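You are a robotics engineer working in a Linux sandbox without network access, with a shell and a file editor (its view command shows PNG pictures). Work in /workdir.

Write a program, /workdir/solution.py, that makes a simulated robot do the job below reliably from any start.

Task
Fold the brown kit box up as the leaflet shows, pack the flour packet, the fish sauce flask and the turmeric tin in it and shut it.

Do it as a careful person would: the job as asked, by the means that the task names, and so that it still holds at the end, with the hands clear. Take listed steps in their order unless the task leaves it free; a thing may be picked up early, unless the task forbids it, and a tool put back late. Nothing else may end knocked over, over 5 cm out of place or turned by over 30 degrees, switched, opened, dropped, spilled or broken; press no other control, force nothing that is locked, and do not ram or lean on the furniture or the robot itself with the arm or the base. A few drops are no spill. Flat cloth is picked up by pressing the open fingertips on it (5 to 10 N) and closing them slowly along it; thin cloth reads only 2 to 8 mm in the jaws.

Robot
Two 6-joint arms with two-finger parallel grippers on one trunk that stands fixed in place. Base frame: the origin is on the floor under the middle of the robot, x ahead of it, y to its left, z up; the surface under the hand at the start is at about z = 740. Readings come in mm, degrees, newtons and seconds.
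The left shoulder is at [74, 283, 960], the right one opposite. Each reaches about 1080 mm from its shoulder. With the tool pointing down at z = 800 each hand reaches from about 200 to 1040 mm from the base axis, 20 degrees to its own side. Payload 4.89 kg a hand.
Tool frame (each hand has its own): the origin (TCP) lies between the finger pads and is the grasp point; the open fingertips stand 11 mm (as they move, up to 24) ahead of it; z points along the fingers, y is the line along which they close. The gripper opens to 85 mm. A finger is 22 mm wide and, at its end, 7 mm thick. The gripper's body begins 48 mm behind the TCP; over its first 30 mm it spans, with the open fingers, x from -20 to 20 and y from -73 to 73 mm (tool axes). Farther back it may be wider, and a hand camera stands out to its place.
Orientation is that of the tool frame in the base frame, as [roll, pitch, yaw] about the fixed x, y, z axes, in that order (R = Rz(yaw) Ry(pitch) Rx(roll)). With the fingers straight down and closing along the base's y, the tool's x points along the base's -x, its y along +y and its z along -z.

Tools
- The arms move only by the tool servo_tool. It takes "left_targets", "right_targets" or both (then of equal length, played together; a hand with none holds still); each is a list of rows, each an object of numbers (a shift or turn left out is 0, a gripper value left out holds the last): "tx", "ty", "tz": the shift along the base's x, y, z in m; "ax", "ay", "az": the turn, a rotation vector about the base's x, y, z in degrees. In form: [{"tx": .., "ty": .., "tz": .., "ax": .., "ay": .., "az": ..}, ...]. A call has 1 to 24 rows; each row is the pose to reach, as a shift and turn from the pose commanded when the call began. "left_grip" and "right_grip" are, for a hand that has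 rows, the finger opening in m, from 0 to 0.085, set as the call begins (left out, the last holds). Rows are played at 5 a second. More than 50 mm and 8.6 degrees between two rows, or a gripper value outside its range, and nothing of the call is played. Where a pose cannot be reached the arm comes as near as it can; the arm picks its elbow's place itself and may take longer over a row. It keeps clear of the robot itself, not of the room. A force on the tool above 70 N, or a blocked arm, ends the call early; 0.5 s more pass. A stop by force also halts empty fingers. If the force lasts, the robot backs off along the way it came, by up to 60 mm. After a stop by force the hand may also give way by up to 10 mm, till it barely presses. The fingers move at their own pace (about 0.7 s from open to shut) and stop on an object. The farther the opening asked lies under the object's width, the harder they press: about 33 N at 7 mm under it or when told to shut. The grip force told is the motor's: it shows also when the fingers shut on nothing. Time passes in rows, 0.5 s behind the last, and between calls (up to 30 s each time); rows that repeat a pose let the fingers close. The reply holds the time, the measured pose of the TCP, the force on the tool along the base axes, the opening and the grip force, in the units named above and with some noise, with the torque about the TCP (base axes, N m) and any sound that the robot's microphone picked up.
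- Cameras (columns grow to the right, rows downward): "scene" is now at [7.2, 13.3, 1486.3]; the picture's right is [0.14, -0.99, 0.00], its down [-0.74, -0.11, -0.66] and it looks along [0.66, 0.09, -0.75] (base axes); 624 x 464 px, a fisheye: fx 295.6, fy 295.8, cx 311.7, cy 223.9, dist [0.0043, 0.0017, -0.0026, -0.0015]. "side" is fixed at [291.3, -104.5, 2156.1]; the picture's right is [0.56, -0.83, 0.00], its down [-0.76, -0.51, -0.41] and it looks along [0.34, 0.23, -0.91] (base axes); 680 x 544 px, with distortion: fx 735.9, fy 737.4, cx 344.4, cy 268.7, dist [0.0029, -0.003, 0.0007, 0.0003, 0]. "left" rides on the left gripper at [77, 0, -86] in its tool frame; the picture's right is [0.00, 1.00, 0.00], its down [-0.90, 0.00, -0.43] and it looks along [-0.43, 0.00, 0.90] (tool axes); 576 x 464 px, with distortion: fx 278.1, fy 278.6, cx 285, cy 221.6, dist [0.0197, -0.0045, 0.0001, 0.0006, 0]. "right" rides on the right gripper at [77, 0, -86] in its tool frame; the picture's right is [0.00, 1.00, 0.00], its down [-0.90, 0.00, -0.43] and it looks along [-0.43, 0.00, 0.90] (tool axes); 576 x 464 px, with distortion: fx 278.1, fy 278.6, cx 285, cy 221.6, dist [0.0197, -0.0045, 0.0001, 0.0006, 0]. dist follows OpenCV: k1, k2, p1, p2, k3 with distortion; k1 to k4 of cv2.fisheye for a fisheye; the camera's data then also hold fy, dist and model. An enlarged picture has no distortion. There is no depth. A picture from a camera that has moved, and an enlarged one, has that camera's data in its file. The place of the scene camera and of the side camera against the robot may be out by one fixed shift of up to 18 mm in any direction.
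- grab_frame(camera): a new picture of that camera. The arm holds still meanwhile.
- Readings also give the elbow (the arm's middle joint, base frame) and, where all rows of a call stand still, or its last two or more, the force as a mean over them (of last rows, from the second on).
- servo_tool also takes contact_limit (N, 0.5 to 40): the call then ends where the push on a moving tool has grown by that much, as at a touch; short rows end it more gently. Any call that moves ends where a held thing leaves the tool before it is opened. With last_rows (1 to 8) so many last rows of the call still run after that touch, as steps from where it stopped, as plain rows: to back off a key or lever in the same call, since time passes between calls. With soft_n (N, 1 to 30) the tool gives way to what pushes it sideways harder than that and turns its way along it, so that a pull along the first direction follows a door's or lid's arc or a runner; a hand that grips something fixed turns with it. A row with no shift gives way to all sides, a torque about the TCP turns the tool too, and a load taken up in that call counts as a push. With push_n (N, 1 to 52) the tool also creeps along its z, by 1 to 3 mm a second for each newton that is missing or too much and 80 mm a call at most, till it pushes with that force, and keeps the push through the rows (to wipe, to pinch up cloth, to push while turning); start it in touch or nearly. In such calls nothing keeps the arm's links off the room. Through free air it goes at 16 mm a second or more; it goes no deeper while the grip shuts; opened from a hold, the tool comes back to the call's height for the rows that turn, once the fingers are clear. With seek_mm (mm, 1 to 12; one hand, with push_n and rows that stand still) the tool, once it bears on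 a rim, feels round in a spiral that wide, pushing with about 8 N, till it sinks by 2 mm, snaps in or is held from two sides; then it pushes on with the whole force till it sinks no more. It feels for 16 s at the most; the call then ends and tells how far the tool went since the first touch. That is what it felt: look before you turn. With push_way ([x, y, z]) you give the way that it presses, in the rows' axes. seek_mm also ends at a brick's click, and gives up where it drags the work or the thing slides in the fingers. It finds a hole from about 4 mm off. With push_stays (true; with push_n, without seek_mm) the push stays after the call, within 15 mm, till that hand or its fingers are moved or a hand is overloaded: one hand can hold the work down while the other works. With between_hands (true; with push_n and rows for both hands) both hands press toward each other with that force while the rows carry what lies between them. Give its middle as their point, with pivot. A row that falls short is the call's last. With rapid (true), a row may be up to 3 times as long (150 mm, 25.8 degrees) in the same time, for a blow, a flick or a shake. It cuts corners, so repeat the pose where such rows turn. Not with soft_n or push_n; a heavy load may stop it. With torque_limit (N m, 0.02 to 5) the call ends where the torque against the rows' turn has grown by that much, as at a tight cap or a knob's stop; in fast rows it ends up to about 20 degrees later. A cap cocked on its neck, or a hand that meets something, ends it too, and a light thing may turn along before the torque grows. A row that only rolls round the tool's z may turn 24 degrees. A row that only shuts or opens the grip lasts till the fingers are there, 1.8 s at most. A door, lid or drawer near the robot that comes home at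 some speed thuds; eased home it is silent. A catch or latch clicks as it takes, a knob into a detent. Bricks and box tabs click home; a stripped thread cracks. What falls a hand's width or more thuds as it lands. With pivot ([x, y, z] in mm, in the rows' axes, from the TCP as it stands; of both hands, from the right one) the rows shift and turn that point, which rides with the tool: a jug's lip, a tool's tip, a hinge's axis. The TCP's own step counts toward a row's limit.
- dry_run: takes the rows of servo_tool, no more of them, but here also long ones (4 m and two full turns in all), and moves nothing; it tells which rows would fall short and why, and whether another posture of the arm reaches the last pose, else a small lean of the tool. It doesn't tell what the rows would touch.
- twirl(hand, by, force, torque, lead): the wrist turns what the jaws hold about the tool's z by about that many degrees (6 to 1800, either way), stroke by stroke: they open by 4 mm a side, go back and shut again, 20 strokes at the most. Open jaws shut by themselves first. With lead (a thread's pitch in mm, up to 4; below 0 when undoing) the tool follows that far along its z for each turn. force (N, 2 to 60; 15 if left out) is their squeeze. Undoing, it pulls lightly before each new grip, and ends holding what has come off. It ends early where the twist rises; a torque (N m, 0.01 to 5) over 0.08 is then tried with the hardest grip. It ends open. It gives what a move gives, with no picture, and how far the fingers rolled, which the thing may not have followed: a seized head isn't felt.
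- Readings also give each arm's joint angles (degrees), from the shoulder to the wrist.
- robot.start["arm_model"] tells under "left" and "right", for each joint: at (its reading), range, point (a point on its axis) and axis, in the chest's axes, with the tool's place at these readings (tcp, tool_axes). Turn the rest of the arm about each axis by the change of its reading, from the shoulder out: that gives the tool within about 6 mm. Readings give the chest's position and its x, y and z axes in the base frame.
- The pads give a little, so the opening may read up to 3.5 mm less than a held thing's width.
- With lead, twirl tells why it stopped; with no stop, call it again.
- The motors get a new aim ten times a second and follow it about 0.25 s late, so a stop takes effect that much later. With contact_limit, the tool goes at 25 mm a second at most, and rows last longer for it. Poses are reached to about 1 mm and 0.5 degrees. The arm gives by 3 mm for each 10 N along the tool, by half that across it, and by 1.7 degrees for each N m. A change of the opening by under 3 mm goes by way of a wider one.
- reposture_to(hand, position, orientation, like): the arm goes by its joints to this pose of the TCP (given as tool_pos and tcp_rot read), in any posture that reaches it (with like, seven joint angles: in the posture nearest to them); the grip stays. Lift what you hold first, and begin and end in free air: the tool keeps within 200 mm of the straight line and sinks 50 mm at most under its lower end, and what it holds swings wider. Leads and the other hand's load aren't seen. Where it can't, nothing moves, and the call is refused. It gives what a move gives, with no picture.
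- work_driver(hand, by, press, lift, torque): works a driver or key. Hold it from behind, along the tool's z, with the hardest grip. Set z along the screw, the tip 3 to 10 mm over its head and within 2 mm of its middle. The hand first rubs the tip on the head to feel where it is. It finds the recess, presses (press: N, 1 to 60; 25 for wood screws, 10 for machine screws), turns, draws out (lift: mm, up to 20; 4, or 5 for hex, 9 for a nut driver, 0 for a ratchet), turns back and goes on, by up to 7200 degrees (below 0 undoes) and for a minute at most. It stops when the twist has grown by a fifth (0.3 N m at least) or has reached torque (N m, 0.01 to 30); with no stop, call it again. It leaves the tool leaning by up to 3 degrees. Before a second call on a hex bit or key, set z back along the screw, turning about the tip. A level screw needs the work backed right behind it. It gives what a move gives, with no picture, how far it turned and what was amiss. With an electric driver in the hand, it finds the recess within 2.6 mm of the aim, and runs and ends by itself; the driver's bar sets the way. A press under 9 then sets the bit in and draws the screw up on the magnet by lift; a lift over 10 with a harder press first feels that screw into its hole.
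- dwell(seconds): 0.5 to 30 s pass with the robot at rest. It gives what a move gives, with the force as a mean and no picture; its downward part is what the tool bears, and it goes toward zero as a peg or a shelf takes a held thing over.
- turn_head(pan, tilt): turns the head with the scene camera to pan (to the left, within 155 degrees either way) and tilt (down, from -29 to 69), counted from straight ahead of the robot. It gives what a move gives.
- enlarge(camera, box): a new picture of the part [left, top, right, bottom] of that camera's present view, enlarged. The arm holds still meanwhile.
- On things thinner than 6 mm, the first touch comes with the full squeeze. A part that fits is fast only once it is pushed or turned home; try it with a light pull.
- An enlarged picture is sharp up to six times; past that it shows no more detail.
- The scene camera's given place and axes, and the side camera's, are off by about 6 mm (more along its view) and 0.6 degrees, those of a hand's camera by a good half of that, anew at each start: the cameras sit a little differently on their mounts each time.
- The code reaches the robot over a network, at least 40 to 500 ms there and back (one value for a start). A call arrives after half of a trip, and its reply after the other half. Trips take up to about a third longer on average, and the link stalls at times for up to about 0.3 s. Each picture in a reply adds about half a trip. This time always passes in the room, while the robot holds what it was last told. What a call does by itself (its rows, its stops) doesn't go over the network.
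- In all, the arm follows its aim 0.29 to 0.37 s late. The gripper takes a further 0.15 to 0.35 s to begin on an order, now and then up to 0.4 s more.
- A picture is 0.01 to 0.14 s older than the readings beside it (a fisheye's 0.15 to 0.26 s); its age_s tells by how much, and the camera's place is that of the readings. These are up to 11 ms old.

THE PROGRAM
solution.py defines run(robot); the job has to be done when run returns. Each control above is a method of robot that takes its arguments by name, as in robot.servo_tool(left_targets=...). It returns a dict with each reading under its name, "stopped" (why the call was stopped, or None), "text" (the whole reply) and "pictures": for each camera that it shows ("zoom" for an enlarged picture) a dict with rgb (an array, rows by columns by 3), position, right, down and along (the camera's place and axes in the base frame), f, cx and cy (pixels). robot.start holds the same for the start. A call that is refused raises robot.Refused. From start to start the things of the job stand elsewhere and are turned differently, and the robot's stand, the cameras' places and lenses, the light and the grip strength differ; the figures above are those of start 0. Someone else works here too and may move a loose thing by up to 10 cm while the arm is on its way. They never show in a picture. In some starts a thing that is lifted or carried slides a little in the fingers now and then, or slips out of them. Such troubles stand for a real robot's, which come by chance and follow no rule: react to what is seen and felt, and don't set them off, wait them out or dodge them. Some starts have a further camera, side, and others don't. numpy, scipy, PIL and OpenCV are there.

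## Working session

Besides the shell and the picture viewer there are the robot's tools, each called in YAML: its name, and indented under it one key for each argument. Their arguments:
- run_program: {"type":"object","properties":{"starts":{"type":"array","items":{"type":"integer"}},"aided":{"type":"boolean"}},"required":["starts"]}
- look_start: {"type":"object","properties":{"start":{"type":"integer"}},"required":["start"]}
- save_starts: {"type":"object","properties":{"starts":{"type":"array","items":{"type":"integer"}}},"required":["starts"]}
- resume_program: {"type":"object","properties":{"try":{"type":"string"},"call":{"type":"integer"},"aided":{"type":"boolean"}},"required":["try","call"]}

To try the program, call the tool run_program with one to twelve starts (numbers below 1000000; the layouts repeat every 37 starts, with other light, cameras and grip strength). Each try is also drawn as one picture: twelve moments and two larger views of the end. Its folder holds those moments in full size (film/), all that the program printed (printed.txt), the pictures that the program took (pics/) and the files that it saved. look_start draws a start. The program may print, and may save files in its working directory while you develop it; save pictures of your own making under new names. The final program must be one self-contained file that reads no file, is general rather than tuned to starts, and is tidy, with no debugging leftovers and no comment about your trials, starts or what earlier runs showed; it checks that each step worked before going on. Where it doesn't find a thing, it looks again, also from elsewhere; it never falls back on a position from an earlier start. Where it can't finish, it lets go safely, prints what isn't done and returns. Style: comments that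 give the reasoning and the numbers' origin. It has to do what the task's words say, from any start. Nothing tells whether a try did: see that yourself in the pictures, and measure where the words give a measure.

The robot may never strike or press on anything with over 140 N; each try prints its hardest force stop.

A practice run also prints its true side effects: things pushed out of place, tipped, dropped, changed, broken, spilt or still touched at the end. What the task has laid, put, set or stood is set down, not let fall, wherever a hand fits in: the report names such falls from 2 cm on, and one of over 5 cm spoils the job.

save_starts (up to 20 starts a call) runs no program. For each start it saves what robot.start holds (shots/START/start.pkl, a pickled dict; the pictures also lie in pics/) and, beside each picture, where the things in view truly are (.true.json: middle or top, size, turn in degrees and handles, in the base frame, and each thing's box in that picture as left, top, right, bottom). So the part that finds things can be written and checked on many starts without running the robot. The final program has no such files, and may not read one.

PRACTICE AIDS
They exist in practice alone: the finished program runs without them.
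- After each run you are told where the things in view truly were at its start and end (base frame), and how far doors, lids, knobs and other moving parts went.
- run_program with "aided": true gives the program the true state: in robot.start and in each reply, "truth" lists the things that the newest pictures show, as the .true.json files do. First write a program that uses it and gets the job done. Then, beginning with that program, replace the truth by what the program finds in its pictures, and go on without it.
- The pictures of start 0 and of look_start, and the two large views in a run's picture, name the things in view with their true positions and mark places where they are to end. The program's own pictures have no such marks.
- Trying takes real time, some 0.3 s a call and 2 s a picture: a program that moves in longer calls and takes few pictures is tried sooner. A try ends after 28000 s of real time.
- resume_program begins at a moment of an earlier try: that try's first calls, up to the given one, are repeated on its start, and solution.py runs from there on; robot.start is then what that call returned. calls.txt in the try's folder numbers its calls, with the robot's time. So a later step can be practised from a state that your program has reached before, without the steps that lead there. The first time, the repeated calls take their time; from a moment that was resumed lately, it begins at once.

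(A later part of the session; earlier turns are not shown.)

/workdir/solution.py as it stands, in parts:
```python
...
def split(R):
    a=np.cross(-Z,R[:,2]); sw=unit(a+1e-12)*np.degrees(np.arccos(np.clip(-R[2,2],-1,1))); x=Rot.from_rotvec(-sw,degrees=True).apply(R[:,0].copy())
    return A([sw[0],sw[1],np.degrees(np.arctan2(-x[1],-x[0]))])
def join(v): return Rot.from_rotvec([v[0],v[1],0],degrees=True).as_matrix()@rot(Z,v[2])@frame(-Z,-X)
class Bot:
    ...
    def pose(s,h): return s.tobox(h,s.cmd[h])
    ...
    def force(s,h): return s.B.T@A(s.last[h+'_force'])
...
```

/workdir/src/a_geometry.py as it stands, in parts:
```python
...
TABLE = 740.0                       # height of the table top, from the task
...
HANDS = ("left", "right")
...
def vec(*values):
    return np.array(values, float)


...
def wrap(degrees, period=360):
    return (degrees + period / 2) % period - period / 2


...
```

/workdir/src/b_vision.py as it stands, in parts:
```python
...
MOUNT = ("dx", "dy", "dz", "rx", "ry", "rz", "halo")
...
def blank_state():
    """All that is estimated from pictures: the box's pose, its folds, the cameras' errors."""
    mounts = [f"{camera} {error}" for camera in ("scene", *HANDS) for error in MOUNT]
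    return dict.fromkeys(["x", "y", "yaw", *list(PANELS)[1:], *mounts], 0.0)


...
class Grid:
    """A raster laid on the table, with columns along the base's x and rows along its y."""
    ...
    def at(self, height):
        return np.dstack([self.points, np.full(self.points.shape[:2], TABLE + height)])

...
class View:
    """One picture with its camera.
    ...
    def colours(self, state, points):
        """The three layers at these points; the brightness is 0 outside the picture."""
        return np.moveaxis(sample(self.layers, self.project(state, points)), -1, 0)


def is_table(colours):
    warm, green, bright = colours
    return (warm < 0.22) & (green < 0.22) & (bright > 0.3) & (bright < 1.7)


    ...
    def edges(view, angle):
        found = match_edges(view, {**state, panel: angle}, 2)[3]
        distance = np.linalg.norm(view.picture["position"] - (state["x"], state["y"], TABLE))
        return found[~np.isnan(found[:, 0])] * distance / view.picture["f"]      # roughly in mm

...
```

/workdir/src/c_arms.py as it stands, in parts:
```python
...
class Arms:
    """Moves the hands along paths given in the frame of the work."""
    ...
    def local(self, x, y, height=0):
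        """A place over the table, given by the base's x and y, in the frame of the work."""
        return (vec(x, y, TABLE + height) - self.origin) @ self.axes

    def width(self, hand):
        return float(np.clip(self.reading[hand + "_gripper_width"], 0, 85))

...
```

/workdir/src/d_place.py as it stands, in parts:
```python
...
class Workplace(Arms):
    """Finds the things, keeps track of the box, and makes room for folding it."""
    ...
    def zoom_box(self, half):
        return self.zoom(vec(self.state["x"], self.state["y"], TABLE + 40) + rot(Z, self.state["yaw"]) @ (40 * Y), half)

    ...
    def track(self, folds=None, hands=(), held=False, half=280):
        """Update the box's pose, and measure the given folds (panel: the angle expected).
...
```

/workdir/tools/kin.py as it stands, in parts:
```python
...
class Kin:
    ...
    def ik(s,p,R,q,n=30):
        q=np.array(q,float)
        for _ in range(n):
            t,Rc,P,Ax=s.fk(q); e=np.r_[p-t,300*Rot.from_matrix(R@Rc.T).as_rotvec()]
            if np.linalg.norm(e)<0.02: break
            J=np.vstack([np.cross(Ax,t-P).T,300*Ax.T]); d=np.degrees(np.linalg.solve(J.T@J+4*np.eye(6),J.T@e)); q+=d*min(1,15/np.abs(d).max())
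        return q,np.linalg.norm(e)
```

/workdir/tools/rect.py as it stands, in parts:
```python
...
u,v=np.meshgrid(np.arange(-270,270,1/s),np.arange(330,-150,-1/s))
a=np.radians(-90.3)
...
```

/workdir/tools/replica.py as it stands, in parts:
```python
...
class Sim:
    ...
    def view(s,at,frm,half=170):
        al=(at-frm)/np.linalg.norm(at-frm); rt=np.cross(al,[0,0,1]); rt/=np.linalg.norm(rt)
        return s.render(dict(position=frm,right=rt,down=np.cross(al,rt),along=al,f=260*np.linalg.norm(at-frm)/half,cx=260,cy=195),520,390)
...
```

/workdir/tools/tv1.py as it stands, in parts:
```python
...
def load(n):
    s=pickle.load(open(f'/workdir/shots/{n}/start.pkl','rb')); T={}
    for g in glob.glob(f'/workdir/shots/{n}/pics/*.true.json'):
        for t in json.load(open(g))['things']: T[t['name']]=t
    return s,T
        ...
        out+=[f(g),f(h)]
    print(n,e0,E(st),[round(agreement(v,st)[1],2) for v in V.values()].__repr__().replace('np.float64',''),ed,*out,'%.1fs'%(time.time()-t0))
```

```bash
cd /workdir; cat > src/dev.py <<'E'


# ================= development only
import sys as _sys, pickle as _pk, time as _time
np.set_printoptions(suppress=True, precision=1)
_LOG=open('log.txt','w'); _ALL=open('moves.txt','w'); _T={}; _J=[None]
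def log(*a):
    print(*a,file=_LOG,flush=True); print(*a,file=_ALL,flush=True)
_NAME={'back':'back wall','front':'front wall','lid':'lid','tuck':'tuck flap'}
for _h in HANDS: _NAME.update({_h+' front ear':_h+' front ear',_h+' back ear':_h+' back ear',_h+' outer':_h+' outer wall',_h+' inner':_h+' inner wall',_h+' top':_h+' wall top',_h+' wing':_h+' lid wing'})
def _note(r):
    for t in r.get('truth') or []: _T[t['name'].replace('brown kit box','').strip() or 'box']={**t,'when':r['time']}
def _who():
    f=_sys._getframe(2); out=[]
    while f:
        n=f.f_code.co_name
        if n not in('play','move','run','_run','<lambda>','call','wrapped','<module>','shift','views') and f.f_code.co_filename==_who.__code__.co_filename: out.append(n)
        f=f.f_back
    return '<'.join(out[:2])
class _Proxy:
    def __init__(s,r): s.r=r; s.start=r.start; s.Refused=r.Refused; s.n=0; _note(r.start)
    def __getattr__(s,name):
        def call(**k):
            r=getattr(s.r,name)(**k); s.n+=1; _note(r); j=_J[0]
            if name=='servo_tool':
                extra=[l for l in r['text'].split('\n') if not l.startswith(('time','hardest','stops so','left_','right_','chest','head','left joints allow','right joints allow'))]
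                extra=' '.join(extra).replace("the force on the tool changed by as much as was asked; the commanded pose now lies on the row's line, as far along as the tool got",'touch').replace('; the commanded pose is now the measured one','')
                j.reading=r; hs=[h for h in HANDS if h+'_targets' in k]
                line=f"{s.n} t{r['time']:.0f} {_who()} "+' '.join(f"{h[0]} {j.pose(h,True)[0]} F{j.force(h)} w{j.width(h):.1f}" for h in hs)+' '+extra
                big=max(np.linalg.norm(j.force(h)) for h in hs)>8 and 'push_n' not in k
                (log if big or (extra.strip() and 'touch' not in extra and 'left the tool' not in extra) else lambda l:print(l,file=_ALL,flush=True))(line)
            else: print(s.n,name,k,_who(),file=_ALL,flush=True)
            return r
        return call
def _state(j,folds=()):
    st=j.state; s=f"x{st['x']:.1f} y{st['y']:.1f} yaw{st['yaw']:.1f} "; b=_T.get('box')
    if b: s+=f"err{vec(st['x']-b['centre'][0],st['y']-b['centre'][1],wrap(st['yaw']-b['yaw']))} "
    return s+' '.join(f"{p}={st[p]:.1f}"+(f"({_T[_NAME[p]]['now']})" if _NAME[p] in _T and 'now' in _T[_NAME[p]] else '') for p in folds)
def _wrap(owner,name,after):
    old=getattr(owner,name) if owner else globals()[name]
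    def wrapped(*a,**k):
        r=old(*a,**k); after(r,*a,**k); return r
    if owner: setattr(owner,name,wrapped)
    else: globals()[name]=wrapped
_N=[0,0]
_wrap(None,'fit_box',lambda r,*a,**k:_N.__setitem__(0,r[1]))
_wrap(None,'agreement',lambda r,*a,**k:(_N.__setitem__(1,r),print('   agreement %.2f'%r,file=_ALL)))
_wrap(None,'search_box',lambda r,*a,**k:log('  search %.0f %.0f %.0f score %.2f'%(r[0]['x'],r[0]['y'],r[0]['yaw'],r[1])))
_wrap(Workplace,'track',lambda r,j,folds=None,**k:log(f"  track@{j.robot.n} {_who()} n{_N[0]}"+('' if k.get('held') else ' a%.2f'%_N[1]),_state(j,folds or ())))
_wrap(Workplace,'survey',lambda r,j:log('  survey',_state(j),'edge',j.edge[1].round(1),np.degrees(j.edge[0]).round(2),*[c+str(vec(*[j.state[c+' '+e] for e in MOUNT])) for c in('scene',*HANDS)]))
def _good(r,view,state,name,*a,**k):
    t=_T.get(name); f=log if r or view.camera!='scene' else lambda *a:print(*a,file=_ALL)
    f(f'  good@{_J[0].robot.n}',view.camera,name,None if r is None else f"{r[0]} {r[1]:.0f}"+(f" err{r[0]-t['centre'][:2]} {wrap(r[1]-t['yaw'],180)*('tin' not in name):.0f}" if t else ''))
_wrap(None,'find_good',_good)
_wrap(Workplace,'plan_drag',lambda r,j:log('  plan',*r[0],r[1] or ''))
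def _inbox(r,j,name):
    if name in _T: log('  packed',name,j.local(*_T[name]['centre'][:2],_T[name]['centre'][2]-TABLE),'yaw',_T[name]['yaw'],'tilt',_T[name].get('tilt'))
def _angles(): return ' '.join(f"{''.join(w[0] for w in k.split())}={_T[v]['now']}" for k,v in _NAME.items() if v in _T and 'now' in _T[v] and abs(_T[v]['now'])>2)
_STEPS=['survey','place_blank','fold_back_wall','fold_front_wall','fold_ears','fold_left_wall','fold_right_wall','pack','fold_lid_flaps','shut_lid']
class _Stop(Exception): pass
def _done(name):
    def after(r,j,*a):
        if name=='pack' and _T: j.zoom_box(200); _inbox(r,j,*a)
        log(f"== {name} call {j.robot.n} t{j.reading['time']:.0f} real{_time.time()-_T0:.0f}",_angles() if name not in('pack','survey','place_blank') else '')
        _pk.dump({k:v for k,v in j.__dict__.items() if k not in('robot',)},open(f'state_{j.robot.n}.pkl','wb'))
        if name==STOP: raise _Stop
    return after
for _n in _STEPS: _wrap(Job,_n,_done(_n))
_wrap(Arms,'__init__',lambda r,j,*a:_J.__setitem__(0,j))
_run=run; _T0=_time.time()
def run(robot):
    try: _run(_Proxy(robot))
    except _Stop: log('dev stop')
E
cat > build <<'E'
#!/bin/sh
# ./build            -> final solution.py ;  ./build dev [STEP] -> with logging, stopping after STEP
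cd /workdir; cat src/[a-e]_*.py > solution.py
if [ "$1" = dev ]; then echo "STOP='$2'" >> solution.py; cat src/dev.py >> solution.py; fi
python3 -m py_compile solution.py; wc -l solution.py
E
chmod +x build
cat > tools/mock2.py <<'E'
"kinematic stand-in with stubbed vision: catches Python errors, row limits, IK trouble"
import sys,os,pickle,json,glob
os.makedirs('/tmp/mock',exist_ok=True); os.chdir('/tmp/mock'); sys.path.insert(0,'/workdir/tools')
from kin import Kin
STOP=''
exec(compile(''.join(open(f).read() for f in sorted(glob.glob('/workdir/src/[a-e]_*.py'))),'sol','exec'))
EDGE={0:549}
class M:
    class Refused(Exception): pass
    def __init__(s,n):
        s.start=pickle.load(open(f'/workdir/shots/{n}/start.pkl','rb')); s.T={}
        for f in glob.glob(f'/workdir/shots/{n}/pics/*.true.json'):
            for t in json.load(open(f))['things']: s.T[t['name']]=t
        s.st=dict(s.start); s.n=0; s.K={h:Kin(s.start['arm_model'][h]) for h in HANDS}; s.q={h:s.K[h].at.copy() for h in s.K}; s.bad=set()
    def servo_tool(s,**k):
        s.st=dict(s.st); s.n+=1; who=[]; f=sys._getframe()
        while f: who.append(f.f_code.co_name); f=f.f_back
        for h in HANDS:
            R=k.get(h+'_targets')
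            if not R: continue
            assert len(R)<=24
            pt=np.zeros(3); pr=Rotation.identity(); R0=Rotation.from_euler('xyz',s.st[h+'_tcp_rot'],degrees=True)
            for r in R:
                t=np.array([r[a] for a in('tx','ty','tz')])*1000; v=Rotation.from_rotvec([r[a] for a in('ax','ay','az')],degrees=True)
                assert np.linalg.norm(t-pt)<=50 and np.degrees((v*pr.inv()).magnitude())<=8.6,(h,t-pt,np.degrees((v*pr.inv()).magnitude()))
                pt,pr=t,v
                if IK:
                    q,e=s.K[h].ik(s.st[h+'_tool_pos']+t,(v*R0).as_matrix(),s.q[h]); g=s.K[h].rng
                    if (e>1 or (q<g[:,0]).any() or (q>g[:,1]).any() or np.abs(q-s.q[h]).max()>25) and s.n not in s.bad: print('  IK call',s.n,who[3:6],h,q.round(),round(e)); s.bad.add(s.n)
                    if e<1: s.q[h]=q
            s.st[h+'_tool_pos']=list(s.st[h+'_tool_pos']+t); s.st[h+'_tcp_rot']=list((v*R0).as_euler('xyz',degrees=True))
            if h+'_grip' in k: assert 0<=k[h+'_grip']<=.085; s.st[h+'_gripper_width']=max(3,J.opening[h])
            s.st[h+'_force']=[0,0,0]; n=len(R)
        s.st['time']+=n*.2+.8; s.st['text']='click'; s.st['stopped']='as much as was asked' if who[3] in('press_card','set_down') and 'contact_limit' in k else None
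        if V: J.reading=s.st; print(s.n,round(s.st['time']),who[3:5],*[(h[0],J.pose(h,True)[0].round(1).tolist(),round(J.width(h))) for h in HANDS if h+'_targets' in k])
        return s.st
    def dwell(s,seconds): s.st['time']+=seconds; return s.st
    def turn_head(s,pan,tilt): return s.st
    def grab_frame(s,camera): return dict(s.st,pictures={camera:s.start['pictures'][camera]})
    def enlarge(s,camera,box): return dict(s.st,pictures={'zoom':s.start['pictures'][camera]})
def search_box(views,state): b=m.T['brown kit box']; return {**state,'x':b['centre'][0],'y':b['centre'][1],'yaw':b['yaw']},1
def fit_box(v,s,*a): return dict(s),300
def agreement(*a): return 1
def best_fold(v,s,p): return s[p]
def find_table_edge(*a): return vec(0,EDGES[N])
def find_good(v,s,name,*a): return vec(*m.T[name]['centre'][:2]),m.T[name]['yaw']
_sd=Workplace.set_down
def sd(j,h,name,p): m.T[name]['centre']=j.origin+j.axes@p; print('  set',name,m.T[name]['centre'].round()) if p[0]**2>1e4 else 0; return _sd(j,h,name,p)
Workplace.set_down=sd
_pd=Workplace.plan_drag
def pd(j): r=_pd(j); print('  plan',*[c.round().tolist() for c in r[0]],r[1] or ''); return r
Workplace.plan_drag=pd
def mt(j):
    P=TABLE_MAP.points; j.table=(P[...,0]>EDGES[N])&(P[...,0]<EDGES[N]+750)&(abs(P[...,1])<620)&~((P[...,0]>EDGES[N]+415)&(P[...,1]>0))
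Workplace.map_table=mt
_i=Arms.__init__
def ini(j,r):
    global J; J=j; _i(j,r)
Arms.__init__=ini
EDGES=json.load(open('/workdir/tools/edges.json')); V='-v' in sys.argv; IK='-k' in sys.argv
for N in [int(a) for a in sys.argv[1:] if a[0]!='-']:
    m=M(N); print('start',N,EDGES[N]); run(m); print('  ',m.n,'calls',round(m.st['time']),'s')
E
cat > /tmp/a.py <<'E'
import sys; sys.path.insert(0,'/workdir/tools')
from tv1 import *
out=[]
for n in range(37):
    s,T=load(n); v=View('scene',s['pictures']['scene']); b=T['brown kit box']; st,sc=search_box([v],{**blank_state(),'x':700.}); dx=st['x']-b['centre'][0]
    G=Grid((600,0),(350,300),2); t=is_table(v.colours(blank_state(),G.at(0))).mean(1 if 0 else 0); i=np.flatnonzero(t>.35)[0]; e=G.points[0,i,0]-dx+22
    out.append(round(e)); print(n,round(sc,2),round(dx),round(st['y']-b['centre'][1]),wrap(st['yaw']-b['yaw']),round(e),end=' | ')
json.dump(out,open('/workdir/tools/edges.json','w'))
E
python3 /tmp/a.py; python3 tools/mock2.py 0 -v -k 2>&1 | sed 's/np.float64//g' | cut -c1-150
```

```text
0 1.12 27 -8 2.0 543 | 1 1.19 14 3 2.0 548 | 2 1.23 0 4 1.0 456 | 3 1.2 7 1 2.0 501 | 4 1.19 6 -7 -1.0 406 | 5 1.23 3 -2 0.0 447 | 6 1.22 5 7 -1.0 549 | 7 1.2 7 -2 0.0 547 | 8 1.22 8 7 0.0 498 | 9 1.17 29 15 2.0 547 | 10 1.21 3 2 1.0 403 | 11 1.21 28 3 0.0 498 | 12 1.15 7 1 0.0 453 | 13 1.2 2 5 0.0 550 | 14 1.2 18 4 -1.0 452 | 15 1.15 26 -10 3.0 394 | 16 1.2 16 9 0.0 548 | 17 1.09 28 1 -2.0 538 | 18 1.18 33 11 2.0 541 | 19 1.16 8 6 0.0 504 | 20 1.2 10 10 0.0 402 | 21 1.22 22 5 -1.0 452 | 22 1.15 0 -4 -2.0 458 | 23 1.22 1 6 1.0 499 | 24 1.19 3 3 1.0 549 | 25 1.16 22 1 0.0 592 | 26 1.22 4 20 0.0 454 | 27 1.21 17 16 0.0 449 | 28 1.18 12 3 2.0 452 | 29 1.2 25 -3 -1.0 445 | 30 1.16 18 10 2.0 500 | 31 1.21 6 8 0.0 448 | 32 1.19 8 5 -2.0 452 |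 33 1.2 16 9 0.0 448 | 34 1.14 6 -5 -1.0 600 | 35 1.2 11 5 0.0 547 | 36 1.19 37 8 1.0 493 | start 0 543
1 2 ['stand_clear', 'survey'] ('l', [-430.0, 400.0, 300.0], 85) ('r', [430.0, 400.0, 300.0], 85)
2 6 ['survey', 'run'] ('l', [-178.0, 680.0, 290.0], 85)
3 10 ['survey', 'run'] ('l', [-68.0, 570.0, 290.0], 85)
4 13 ['stand_clear', 'survey'] ('l', [-430.0, 400.0, 300.0], 85)
5 17 ['survey', 'run'] ('r', [42.0, 680.0, 290.0], 85)
6 21 ['survey', 'run'] ('r', [-68.0, 570.0, 290.0], 85)
7 24 ['stand_clear', 'survey'] ('r', [430.0, 400.0, 300.0], 85)
  plan [721.0, 68.0, -90.0] [648.0, -220.0, -90.0] [648.0, -20.0, -90.0] {'turmeric tin', 'fish sauce flask'}
8 27 ['fetch', 'park'] ('r', [356.0, 724.0, 121.0], 60)
9 28 ['fetch', 'park'] ('r', [356.0, 724.0, 28.0], 60)
10 30 ['fetch', 'park'] ('r', [356.0, 724.0, 6.0], 60)
11 32 ['grip', 'fetch'] ('r', [356.0, 724.0, 6.0], 36)
12 33 ['shift', 'fetch'] ('r', [356.0, 724.0, 46.0], 36)
13 36 ['park', 'place_blank'] ('r', [508.0, 754.0, 18.0], 36)
  set fish sauce flask [ 754. -440.  746.]
14 38 ['set_down', 'sd'] ('r', [508.0, 754.0, -1.0], 36)
15 40 ['shift', 'set_down'] ('r', [508.0, 754.0, -0.5], 43)
16 42 ['shift', 'park'] ('r', [508.0, 754.0, 99.5], 43)
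17 44 ['stand_clear', 'park'] ('r', [498.0, 400.0, 300.0], 43)
18 48 ['fetch', 'park'] ('r', [283.0, 838.0, 121.0], 75)
19 50 ['fetch', 'park'] ('r', [283.0, 838.0, 28.0], 75)
20 51 ['fetch', 'park'] ('r', [283.0, 838.0, 6.0], 75)
21 53 ['grip', 'fetch'] ('r', [283.0, 838.0, 6.0], 51)
22 55 ['shift', 'fetch'] ('r', [283.0, 838.0, 46.0], 51)
23 57 ['park', 'place_blank'] ('r', [500.0, 866.0, 18.0], 51)
  set turmeric tin [ 866. -432.  746.]
24 60 ['set_down', 'sd'] ('r', [500.0, 866.0, -1.0], 51)
25 62 ['shift', 'set_down'] ('r', [500.0, 866.0, -0.5], 58)
26 63 ['shift', 'park'] ('r', [500.0, 866.0, 99.5], 58)
27 66 ['stand_clear', 'park'] ('r', [498.0, 400.0, 300.0], 58)
  plan [721.0, 68.0, -90.0] [648.0, -220.0, -90.0] [648.0, -20.0, -90.0] 
28 70 ['drag', 'place_blank'] ('l', [0.0, -0.0, 150.0], 85)
29 71 ['press_card', 'drag'] ('l', [0.0, 0.0, 10.8], 60)
30 73 ['press_card', 'drag'] ('l', [0.0, 0.0, -0.2], 60)
31 76 ['push', 'press_card'] ('l', [0.0, 0.0, -0.2], 60)
32 81 ['push', 'drag'] ('l', [181.9, -46.1, -0.2], 60)
33 87 ['push', 'drag'] ('l', [208.0, -73.0, -0.2], 60)
34 91 ['push', 'drag'] ('l', [88.0, -73.0, -0.2], 60)
35 93 ['shift', 'lift_off'] ('l', [88.0, -73.0, 119.8], 67)
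36 96 ['stand_clear', 'drag'] ('l', [-362.0, -321.0, 300.0], 67)
  plan [648.0, -20.0, -90.0] [648.0, -20.0, -90.0] [648.0, -20.0, -90.0] 
  IK call 37 ['raise_back_wall', 'fold_back_wall', 'run'] right [-36. -13. 164. 106.  45.  35.] 0
37 101 ['raise_back_wall', 'fold_back_wall'] ('r', [130.0, 272.0, 20.0], 3)
38 106 ['raise_back_wall', 'fold_back_wall'] ('l', [20.0, -115.0, 14.8], 67)
39 108 ['shift', 'raise_back_wall'] ('l', [20.0, -115.0, -4.2], 67)
  IK call 40 ['raise_back_wall', 'fold_back_wall', 'run'] right [-25.  34. 168. 166.  38.  47.] 0
40 110 ['raise_back_wall', 'fold_back_wall'] ('r', [45.0, 272.0, 14.0], 3)
41 113 ['shift', 'raise_back_wall'] ('l', [20.0, -115.0, 20.8], 67)
42 114 ['press_card', 'raise_back_wall'] ('l', [20.0, -30.0, 13.5], 60)
43 116 ['press_card', 'raise_back_wall'] ('l', [20.0, -30.0, 2.5], 60)
44 119 ['push', 'press_card'] ('l', [20.0, -30.0, 2.5], 60)
  IK call 45 ['raise_back_wall', 'fold_back_wall', 'run'] right [ -4.  50. 165. 208.  30.  82.] 0
45 124 ['raise_back_wall', 'fold_back_wall'] ('r', [50.0, 45.7, 102.0], 3)
  IK call 46 ['raise_back_wall', 'fold_back_wall', 'run'] right [ 17. -15. 170. 137.  40.  67.] 0
46 126 ['raise_back_wall', 'fold_back_wall'] ('r', [50.0, 53.0, 57.0], 3)
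  IK call 47 ['raise_back_wall', 'fold_back_wall', 'run'] right [ 17.   5. 173. 160.  40.  67.] 0
47 128 ['raise_back_wall', 'fold_back_wall'] ('r', [50.0, 19.8, 43.3], 3)
  IK call 48 ['raise_back_wall', 'fold_back_wall', 'run'] right [ 20.  31. 177. 193.  39.  72.] 0
48 138 ['raise_back_wall', 'fold_back_wall'] ('r', [190.0, 130.0, 70.0], 3)
49 139 ['shift', 'lift_off'] ('l', [20.0, -30.0, 42.5], 67)
  IK call 50 ['raise_back_wall', 'fold_back_wall', 'run'] right [-50. -50. 166.  64.  84.   5.] 0
50 141 ['raise_back_wall', 'fold_back_wall'] ('l', [-150.0, -90.0, 130.0], 67) ('r', [270.0, -0.0, 130.0], 3)
51 146 ['raise_front_wall', 'fold_front_wall'] ('l', [-15.0, -30.0, 110.0], 67)
52 148 ['press_card', 'raise_front_wall'] ('l', [-15.0, 24.0, 9.5], 60)
53 150 ['press_card', 'raise_front_wall'] ('l', [-15.0, 24.0, -1.5], 60)
54 153 ['push', 'press_card'] ('l', [-15.0, 24.0, -1.5], 60)
  IK call 55 ['raise_front_wall', 'fold_front_wall', 'run'] right [-103. -111.  165.    2.  126.  -26.] 106
55 157 ['raise_front_wall', 'fold_front_wall'] ('r', [50.0, -160.0, 20.0], 3)
56 163 ['raise_front_wall', 'fold_front_wall'] ('r', [50.0, -35.5, 54.1], 3)
57 164 ['raise_front_wall', 'fold_front_wall'] ('r', [50.0, -25.6, 48.7], 3)
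58 166 ['raise_front_wall', 'fold_front_wall'] ('r', [50.0, -17.7, 42.2], 3)
59 167 ['raise_front_wall', 'fold_front_wall'] ('r', [50.0, -16.1, 40.6], 3)
60 169 ['raise_front_wall', 'fold_front_wall'] ('r', [50.0, -14.6, 39.0], 3)
61 170 ['raise_front_wall', 'fold_front_wall'] ('r', [50.0, -13.1, 37.2], 3)
62 171 ['raise_front_wall', 'fold_front_wall'] ('r', [50.0, -11.8, 35.4], 3)
63 173 ['raise_front_wall', 'fold_front_wall'] ('r', [50.0, -10.5, 33.6], 3)
64 199 ['raise_front_wall', 'fold_front_wall'] ('r', [70.0, -110.0, 110.0], 3)
65 200 ['shift', 'lift_off'] ('l', [-15.0, 24.0, 108.5], 67)
66 202 ['raise_front_wall', 'fold_front_wall'] ('r', [260.0, -70.0, 160.0], 3)
67 206 ['hold_front_wall', 'fold_ears'] ('l', [-73.8, -66.0, 116.5], 60)
68 207 ['hold_front_wall', 'fold_ears'] ('l', [-44.2, -66.0, 53.1], 60)
69 209 ['hold_front_wall', 'fold_ears'] ('l', [-40.0, -58.0, 44.0], 3)
70 211 ['push', 'hold_front_wall'] ('l', [-40.0, -58.0, 44.0], 3)
71 216 ['sweep_ear', 'fold_ear_pair'] ('r', [216.6, 104.1, 66.0], 3)
72 218 ['sweep_ear', 'fold_ear_pair'] ('r', [121.6, 104.1, 16.0], 3)
73 223 ['sweep_ear', 'fold_ear_pair'] ('r', [62.9, 39.9, 14.9], 3)
74 226 ['sweep_ear', 'fold_ear_pair'] ('r', [185.4, 29.9, 40.9], 3)
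75 228 ['sweep_ear', 'fold_ear_pair'] ('r', [216.6, -104.1, 66.0], 3)
76 230 ['sweep_ear', 'fold_ear_pair'] ('r', [121.6, -104.1, 16.0], 3)
77 235 ['sweep_ear', 'fold_ear_pair'] ('r', [62.9, -39.9, 14.9], 3)
78 238 ['sweep_ear', 'fold_ear_pair'] ('r', [185.4, -29.9, 40.9], 3)
79 240 ['fold_ear_pair', 'fold_ears'] ('r', [260.0, -40.0, 130.0], 3)
80 242 ['shift', 'release_front_wall'] ('l', [-40.0, -58.0, 46.0], 24)
81 244 ['shift', 'release_front_wall'] ('l', [-40.0, -66.0, 46.0], 50)
82 246 ['withdraw', 'release_front_wall'] ('l', [-260.0, -80.0, 130.0], 50)
83 252 ['hold_front_wall', 'fold_ears'] ('r', [106.7, -61.5, 119.3], 60)
84 253 ['hold_front_wall', 'fold_ears'] ('r', [73.8, -66.0, 116.5], 60)
85 255 ['hold_front_wall', 'fold_ears'] ('r', [44.2, -66.0, 53.1], 60)
86 257 ['hold_front_wall', 'fold_ears'] ('r', [40.0, -58.0, 44.0], 3)
87 259 ['push', 'hold_front_wall'] ('r', [40.0, -58.0, 44.0], 3)
88 264 ['sweep_ear', 'fold_ear_pair'] ('l', [-223.8, 72.4, 76.6], 3)
89 266 ['sweep_ear', 'fold_ear_pair'] ('l', [-216.6, 104.1, 66.0], 3)
90 268 ['sweep_ear', 'fold_ear_pair'] ('l', [-121.6, 104.1, 16.0], 3)
91 273 ['sweep_ear', 'fold_ear_pair'] ('l', [-62.9, 39.9, 14.9], 3)
92 277 ['sweep_ear', 'fold_ear_pair'] ('l', [-185.4, 29.9, 40.9], 3)
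93 278 ['sweep_ear', 'fold_ear_pair'] ('l', [-216.6, -104.1, 66.0], 3)
94 280 ['sweep_ear', 'fold_ear_pair'] ('l', [-121.6, -104.1, 16.0], 3)
95 286 ['sweep_ear', 'fold_ear_pair'] ('l', [-62.9, -39.9, 14.9], 3)
96 289 ['sweep_ear', 'fold_ear_pair'] ('l', [-185.4, -29.9, 40.9], 3)
97 290 ['fold_ear_pair', 'fold_ears'] ('l', [-260.0, -40.0, 130.0], 3)
98 295 ['get_under_side_flap', 'fold_left_wall'] ('l', [-275.0, -10.0, 12.0], 3) ('r', [45.6, -64.1, 66.1], 3)
99 296 ['get_under_side_flap', 'fold_left_wall'] ('l', [-228.0, -10.0, 12.0], 3)
100 298 ['get_under_side_flap', 'fold_left_wall'] ('l', [-227.0, -10.0, 28.9], 3) ('r', [40.0, -58.0, 46.5], 3)
101 300 ['push', 'get_under_side_flap'] ('r', [40.0, -58.0, 46.5], 3)
102 305 ['fold_left_wall', 'run'] ('l', [-195.4, -10.0, 91.2], 3)
103 307 ['fold_left_wall', 'run'] ('l', [-215.6, -10.0, 62.0], 3)
104 309 ['shift', 'release_front_wall'] ('r', [40.0, -58.0, 48.5], 24)
105 311 ['shift', 'release_front_wall'] ('r', [40.0, -66.0, 48.5], 50)
106 313 ['withdraw', 'release_front_wall'] ('r', [260.0, -80.0, 130.0], 50)
107 317 ['hold_back_wall_upright', 'fold_left_wall'] ('r', [91.0, 38.7, 116.8], 44)
108 318 ['hold_back_wall_upright', 'fold_left_wall'] ('r', [91.0, 38.1, 49.8], 44)
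109 320 ['hold_back_wall_upright', 'fold_left_wall'] ('r', [91.0, 38.0, 46.8], 3)
110 322 ['push', 'hold_back_wall_upright'] ('r', [91.0, 38.0, 46.8], 3)
111 325 ['push', 'hold_back_wall_upright'] ('r', [91.0, 21.2, 35.3], 3)
112 328 ['fold_left_wall', 'run'] ('l', [-101.9, 8.0, 137.5], 3)
113 330 ['roll_wall', 'fold_left_wall'] ('l', [-146.0, 4.0, 134.0], 76)
114 333 ['roll_wall', 'fold_left_wall'] ('l', [-77.2, 4.0, 98.7], 76)
115 335 ['roll_wall', 'fold_left_wall'] ('l', [-78.0, 4.0, 38.0], 76)
116 337 ['roll_wall', 'fold_left_wall'] ('l', [-85.0, 4.0, 23.0], 46)
117 339 ['roll_wall', 'fold_left_wall'] ('l', [-90.5, 4.0, 19.0], 24)
118 340 ['roll_wall', 'fold_left_wall'] ('l', [-90.5, 4.0, 19.0], 12)
119 342 ['roll_wall', 'fold_left_wall'] ('l', [-90.5, 4.0, 19.0], 7)
120 346 ['push', 'roll_wall'] ('l', [-90.5, 4.0, 19.0], 7)
121 349 ['push', 'roll_wall'] ('l', [-90.5, 4.0, 19.0], 7)
122 351 ['shift', 'roll_wall'] ('l', [-90.5, 4.0, 34.0], 18)
123 352 ['fold_right_wall', 'run'] ('l', [-90.5, 4.0, 45.0], 18)
124 353 ['grip', 'fold_right_wall'] ('l', [-90.5, 4.0, 45.0], 3)
125 355 ['grip', 'fold_right_wall'] ('r', [91.0, 21.2, 35.3], 40)
126 358 ['withdraw', 'fold_right_wall'] ('r', [230.0, -60.0, 150.0], 40)
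127 361 ['get_under_side_flap', 'fold_right_wall'] ('l', [-95.2, 4.0, 51.2], 3) ('r', [275.0, 8.0, 12.0], 3)
128 362 ['get_under_side_flap', 'fold_right_wall'] ('r', [228.0, 8.0, 12.0], 3)
129 364 ['get_under_side_flap', 'fold_right_wall'] ('l', [-90.5, 4.0, 47.5], 3) ('r', [227.0, 8.0, 28.9], 3)
130 366 ['push', 'get_under_side_flap'] ('l', [-90.5, 4.0, 47.5], 3)
131 370 ['fold_right_wall', 'run'] ('r', [101.9, 8.0, 137.5], 3)
132 371 ['roll_wall', 'fold_right_wall'] ('r', [146.0, 4.0, 134.0], 76)
133 374 ['roll_wall', 'fold_right_wall'] ('r', [77.2, 4.0, 98.7], 76)
134 376 ['roll_wall', 'fold_right_wall'] ('r', [78.0, 4.0, 38.0], 76)
135 378 ['roll_wall', 'fold_right_wall'] ('r', [85.0, 4.0, 23.0], 46)
136 380 ['roll_wall', 'fold_right_wall'] ('r', [90.5, 4.0, 19.0], 24)
137 382 ['roll_wall', 'fold_right_wall'] ('r', [90.5, 4.0, 19.0], 12)
138 383 ['roll_wall', 'fold_right_wall'] ('r', [90.5, 4.0, 19.0], 7)
139 387 ['push', 'roll_wall'] ('r', [90.5, 4.0, 19.0], 7)
140 390 ['push', 'roll_wall'] ('r', [90.5, 4.0, 19.0], 7)
141 392 ['shift', 'roll_wall'] ('r', [90.5, 4.0, 34.0], 18)
142 394 ['grip', 'fold_right_wall'] ('r', [90.5, 4.0, 34.0], 20)
143 396 ['withdraw', 'fold_right_wall'] ('r', [260.0, -70.0, 160.0], 20)
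144 398 ['grip', 'fold_right_wall'] ('l', [-90.5, 4.0, 47.5], 20)
145 401 ['withdraw', 'fold_right_wall'] ('l', [-260.0, -70.0, 160.0], 20)
146 403 ['fetch', 'pack'] ('r', [420.0, 116.0, 121.0], 60)
147 404 ['fetch', 'pack'] ('r', [420.0, 116.0, 28.0], 60)
148 406 ['fetch', 'pack'] ('r', [420.0, 116.0, 6.0], 60)
149 408 ['grip', 'fetch'] ('r', [420.0, 116.0, 6.0], 36)
150 409 ['shift', 'fetch'] ('r', [420.0, 116.0, 46.0], 36)
151 412 ['pack', '<lambda>'] ('r', [245.0, -15.0, 115.0], 36)
152 414 ['pack', '<lambda>'] ('r', [17.6, 4.0, 115.5], 36)
153 419 ['pack', '<lambda>'] ('r', [32.4, 4.0, 21.7], 36)
154 422 ['set_down', 'sd'] ('r', [34.0, 4.0, 4.8], 36)
155 423 ['shift', 'set_down'] ('r', [34.0, 4.0, 5.3], 43)
156 425 ['shift', 'pack'] ('r', [16.8, 4.0, 114.0], 43)
157 427 ['pack', '<lambda>'] ('r', [260.0, -70.0, 160.0], 43)
158 429 ['fetch', 'pack'] ('l', [-473.0, 26.0, 121.0], 76)
159 431 ['fetch', 'pack'] ('l', [-473.0, 26.0, 28.0], 76)
160 433 ['fetch', 'pack'] ('l', [-473.0, 26.0, 6.0], 76)
161 434 ['grip', 'fetch'] ('l', [-473.0, 26.0, 6.0], 52)
162 436 ['shift', 'fetch'] ('l', [-473.0, 26.0, 46.0], 52)
163 439 ['pack', '<lambda>'] ('l', [-245.0, -15.0, 115.0], 52)
164 441 ['pack', '<lambda>'] ('l', [-13.0, 4.0, 117.0], 52)
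165 446 ['pack', '<lambda>'] ('l', [-31.1, 4.0, 23.8], 52)
166 448 ['set_down', 'sd'] ('l', [-33.0, 4.0, 7.0], 52)
167 450 ['shift', 'set_down'] ('l', [-33.0, 4.0, 7.5], 59)
168 452 ['shift', 'pack'] ('l', [-12.0, 4.0, 115.4], 59)
169 454 ['pack', '<lambda>'] ('l', [-260.0, -70.0, 160.0], 59)
170 457 ['fetch', 'pack'] ('r', [412.0, 228.0, 121.0], 75)
171 458 ['fetch', 'pack'] ('r', [412.0, 228.0, 28.0], 75)
172 460 ['fetch', 'pack'] ('r', [412.0, 228.0, 6.0], 75)
173 462 ['grip', 'fetch'] ('r', [412.0, 228.0, 6.0], 51)
174 463 ['shift', 'fetch'] ('r', [412.0, 228.0, 46.0], 51)
175 466 ['pack', '<lambda>'] ('r', [245.0, -15.0, 115.0], 51)
176 469 ['pack', '<lambda>'] ('r', [-19.5, 4.0, 132.2], 51)
177 473 ['pack', '<lambda>'] ('r', [-24.5, 4.0, 37.3], 51)
178 476 ['set_down', 'sd'] ('r', [-25.0, 4.0, 20.3], 51)
179 478 ['shift', 'set_down'] ('r', [-25.0, 4.0, 20.8], 58)
180 479 ['shift', 'pack'] ('r', [-19.2, 4.0, 130.7], 58)
181 482 ['pack', '<lambda>'] ('r', [260.0, -70.0, 160.0], 58)
182 486 ['fold_lid_flaps', 'run'] ('l', [-166.3, 59.0, 209.7], 50)
183 488 ['fold_lid_flaps', 'run'] ('l', [-65.8, 59.0, 142.2], 50)
184 490 ['fold_lid_flaps', 'run'] ('l', [-62.0, 59.0, 139.0], 3)
185 495 ['bend_tuck', 'fold_flap'] ('r', [48.0, 91.2, 223.4], 3)
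186 499 ['bend_tuck', 'fold_flap'] ('r', [48.0, 11.2, 177.7], 3)
187 503 ['bend_tuck', 'fold_flap'] ('r', [178.0, 42.2, 231.1], 3)
188 504 ['bend_wing', '<lambda>'] ('r', [200.0, 125.0, 138.0], 76)
189 509 ['bend_wing', '<lambda>'] ('r', [50.0, 57.0, 138.0], 76)
190 511 ['bend_wing', '<lambda>'] ('r', [40.0, 55.0, 135.0], 11)
191 513 ['bend_wing', '<lambda>'] ('r', [50.0, 57.0, 138.0], 76)
192 516 ['bend_wing', '<lambda>'] ('r', [200.0, 51.0, 138.0], 76)
193 522 ['fold_lid_flaps', 'run'] ('r', [200.0, -61.8, 147.6], 76)
194 524 ['fold_lid_flaps', 'run'] ('r', [200.0, -90.0, 150.0], 76)
195 525 ['hold_front_wall', 'fold_lid_flaps'] ('r', [45.8, -66.0, 116.5], 60)
196 527 ['hold_front_wall', 'fold_lid_flaps'] ('r', [16.2, -66.0, 53.1], 60)
197 529 ['hold_front_wall', 'fold_lid_flaps'] ('r', [12.0, -58.0, 44.0], 3)
198 531 ['push', 'hold_front_wall'] ('r', [12.0, -58.0, 44.0], 3)
199 532 ['grip', 'fold_lid_flaps'] ('l', [-62.0, 59.0, 139.0], 50)
200 534 ['withdraw', 'fold_lid_flaps'] ('l', [-146.3, 59.0, 209.7], 50)
201 536 ['bend_wing', '<lambda>'] ('l', [-200.0, 125.0, 138.0], 76)
202 541 ['bend_wing', '<lambda>'] ('l', [-50.0, 57.0, 138.0], 76)
203 543 ['bend_wing', '<lambda>'] ('l', [-40.0, 55.0, 135.0], 11)
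204 544 ['bend_wing', '<lambda>'] ('l', [-50.0, 57.0, 138.0], 76)
205 547 ['bend_wing', '<lambda>'] ('l', [-200.0, 51.0, 138.0], 76)
206 549 ['grip', 'fold_lid_flaps'] ('r', [12.0, -58.0, 44.0], 30)
207 551 ['withdraw', 'fold_lid_flaps'] ('r', [200.0, -90.0, 170.0], 30)
208 555 ['close_lid', 'shut_lid'] ('l', [-8.0, 81.0, 32.0], 3)
209 557 ['close_lid', 'shut_lid'] ('l', [-8.0, 67.0, 32.0], 3)
210 559 ['close_lid', 'shut_lid'] ('r', [0.0, 51.0, 250.0], 54)
211 563 ['close_lid', 'shut_lid'] ('r', [0.0, -7.0, 131.9], 54)
212 565 ['close_lid', 'shut_lid'] ('r', [0.0, -2.6, 128.7], 45)
213 568 ['close_lid', 'shut_lid'] ('r', [-0.0, -21.3, 93.6], 45)
214 571 ['close_lid', 'shut_lid'] ('r', [0.0, -26.5, 100.4], 45)
215 572 ['close_lid', 'shut_lid'] ('r', [0.0, -42.3, 99.3], 76)
216 575 ['close_lid', 'shut_lid'] ('r', [-0.0, -46.9, 78.4], 76)
217 577 ['close_lid', 'shut_lid'] ('r', [-0.0, -46.5, 67.1], 76)
218 579 ['shift', 'close_lid'] ('r', [-0.0, -46.5, 92.1], 76)
219 580 ['shift', 'close_lid'] ('r', [0.0, -46.5, 192.1], 76)
220 583 ['close_lid', 'shut_lid'] ('l', [-178.0, 77.0, 102.0], 3)
221 587 ['stand_clear', 'shut_lid'] ('l', [-450.0, -238.0, 300.0], 3) ('r', [410.0, -238.0, 300.0], 76)
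The box is folded, packed and shut.
   221 calls 589 s
```

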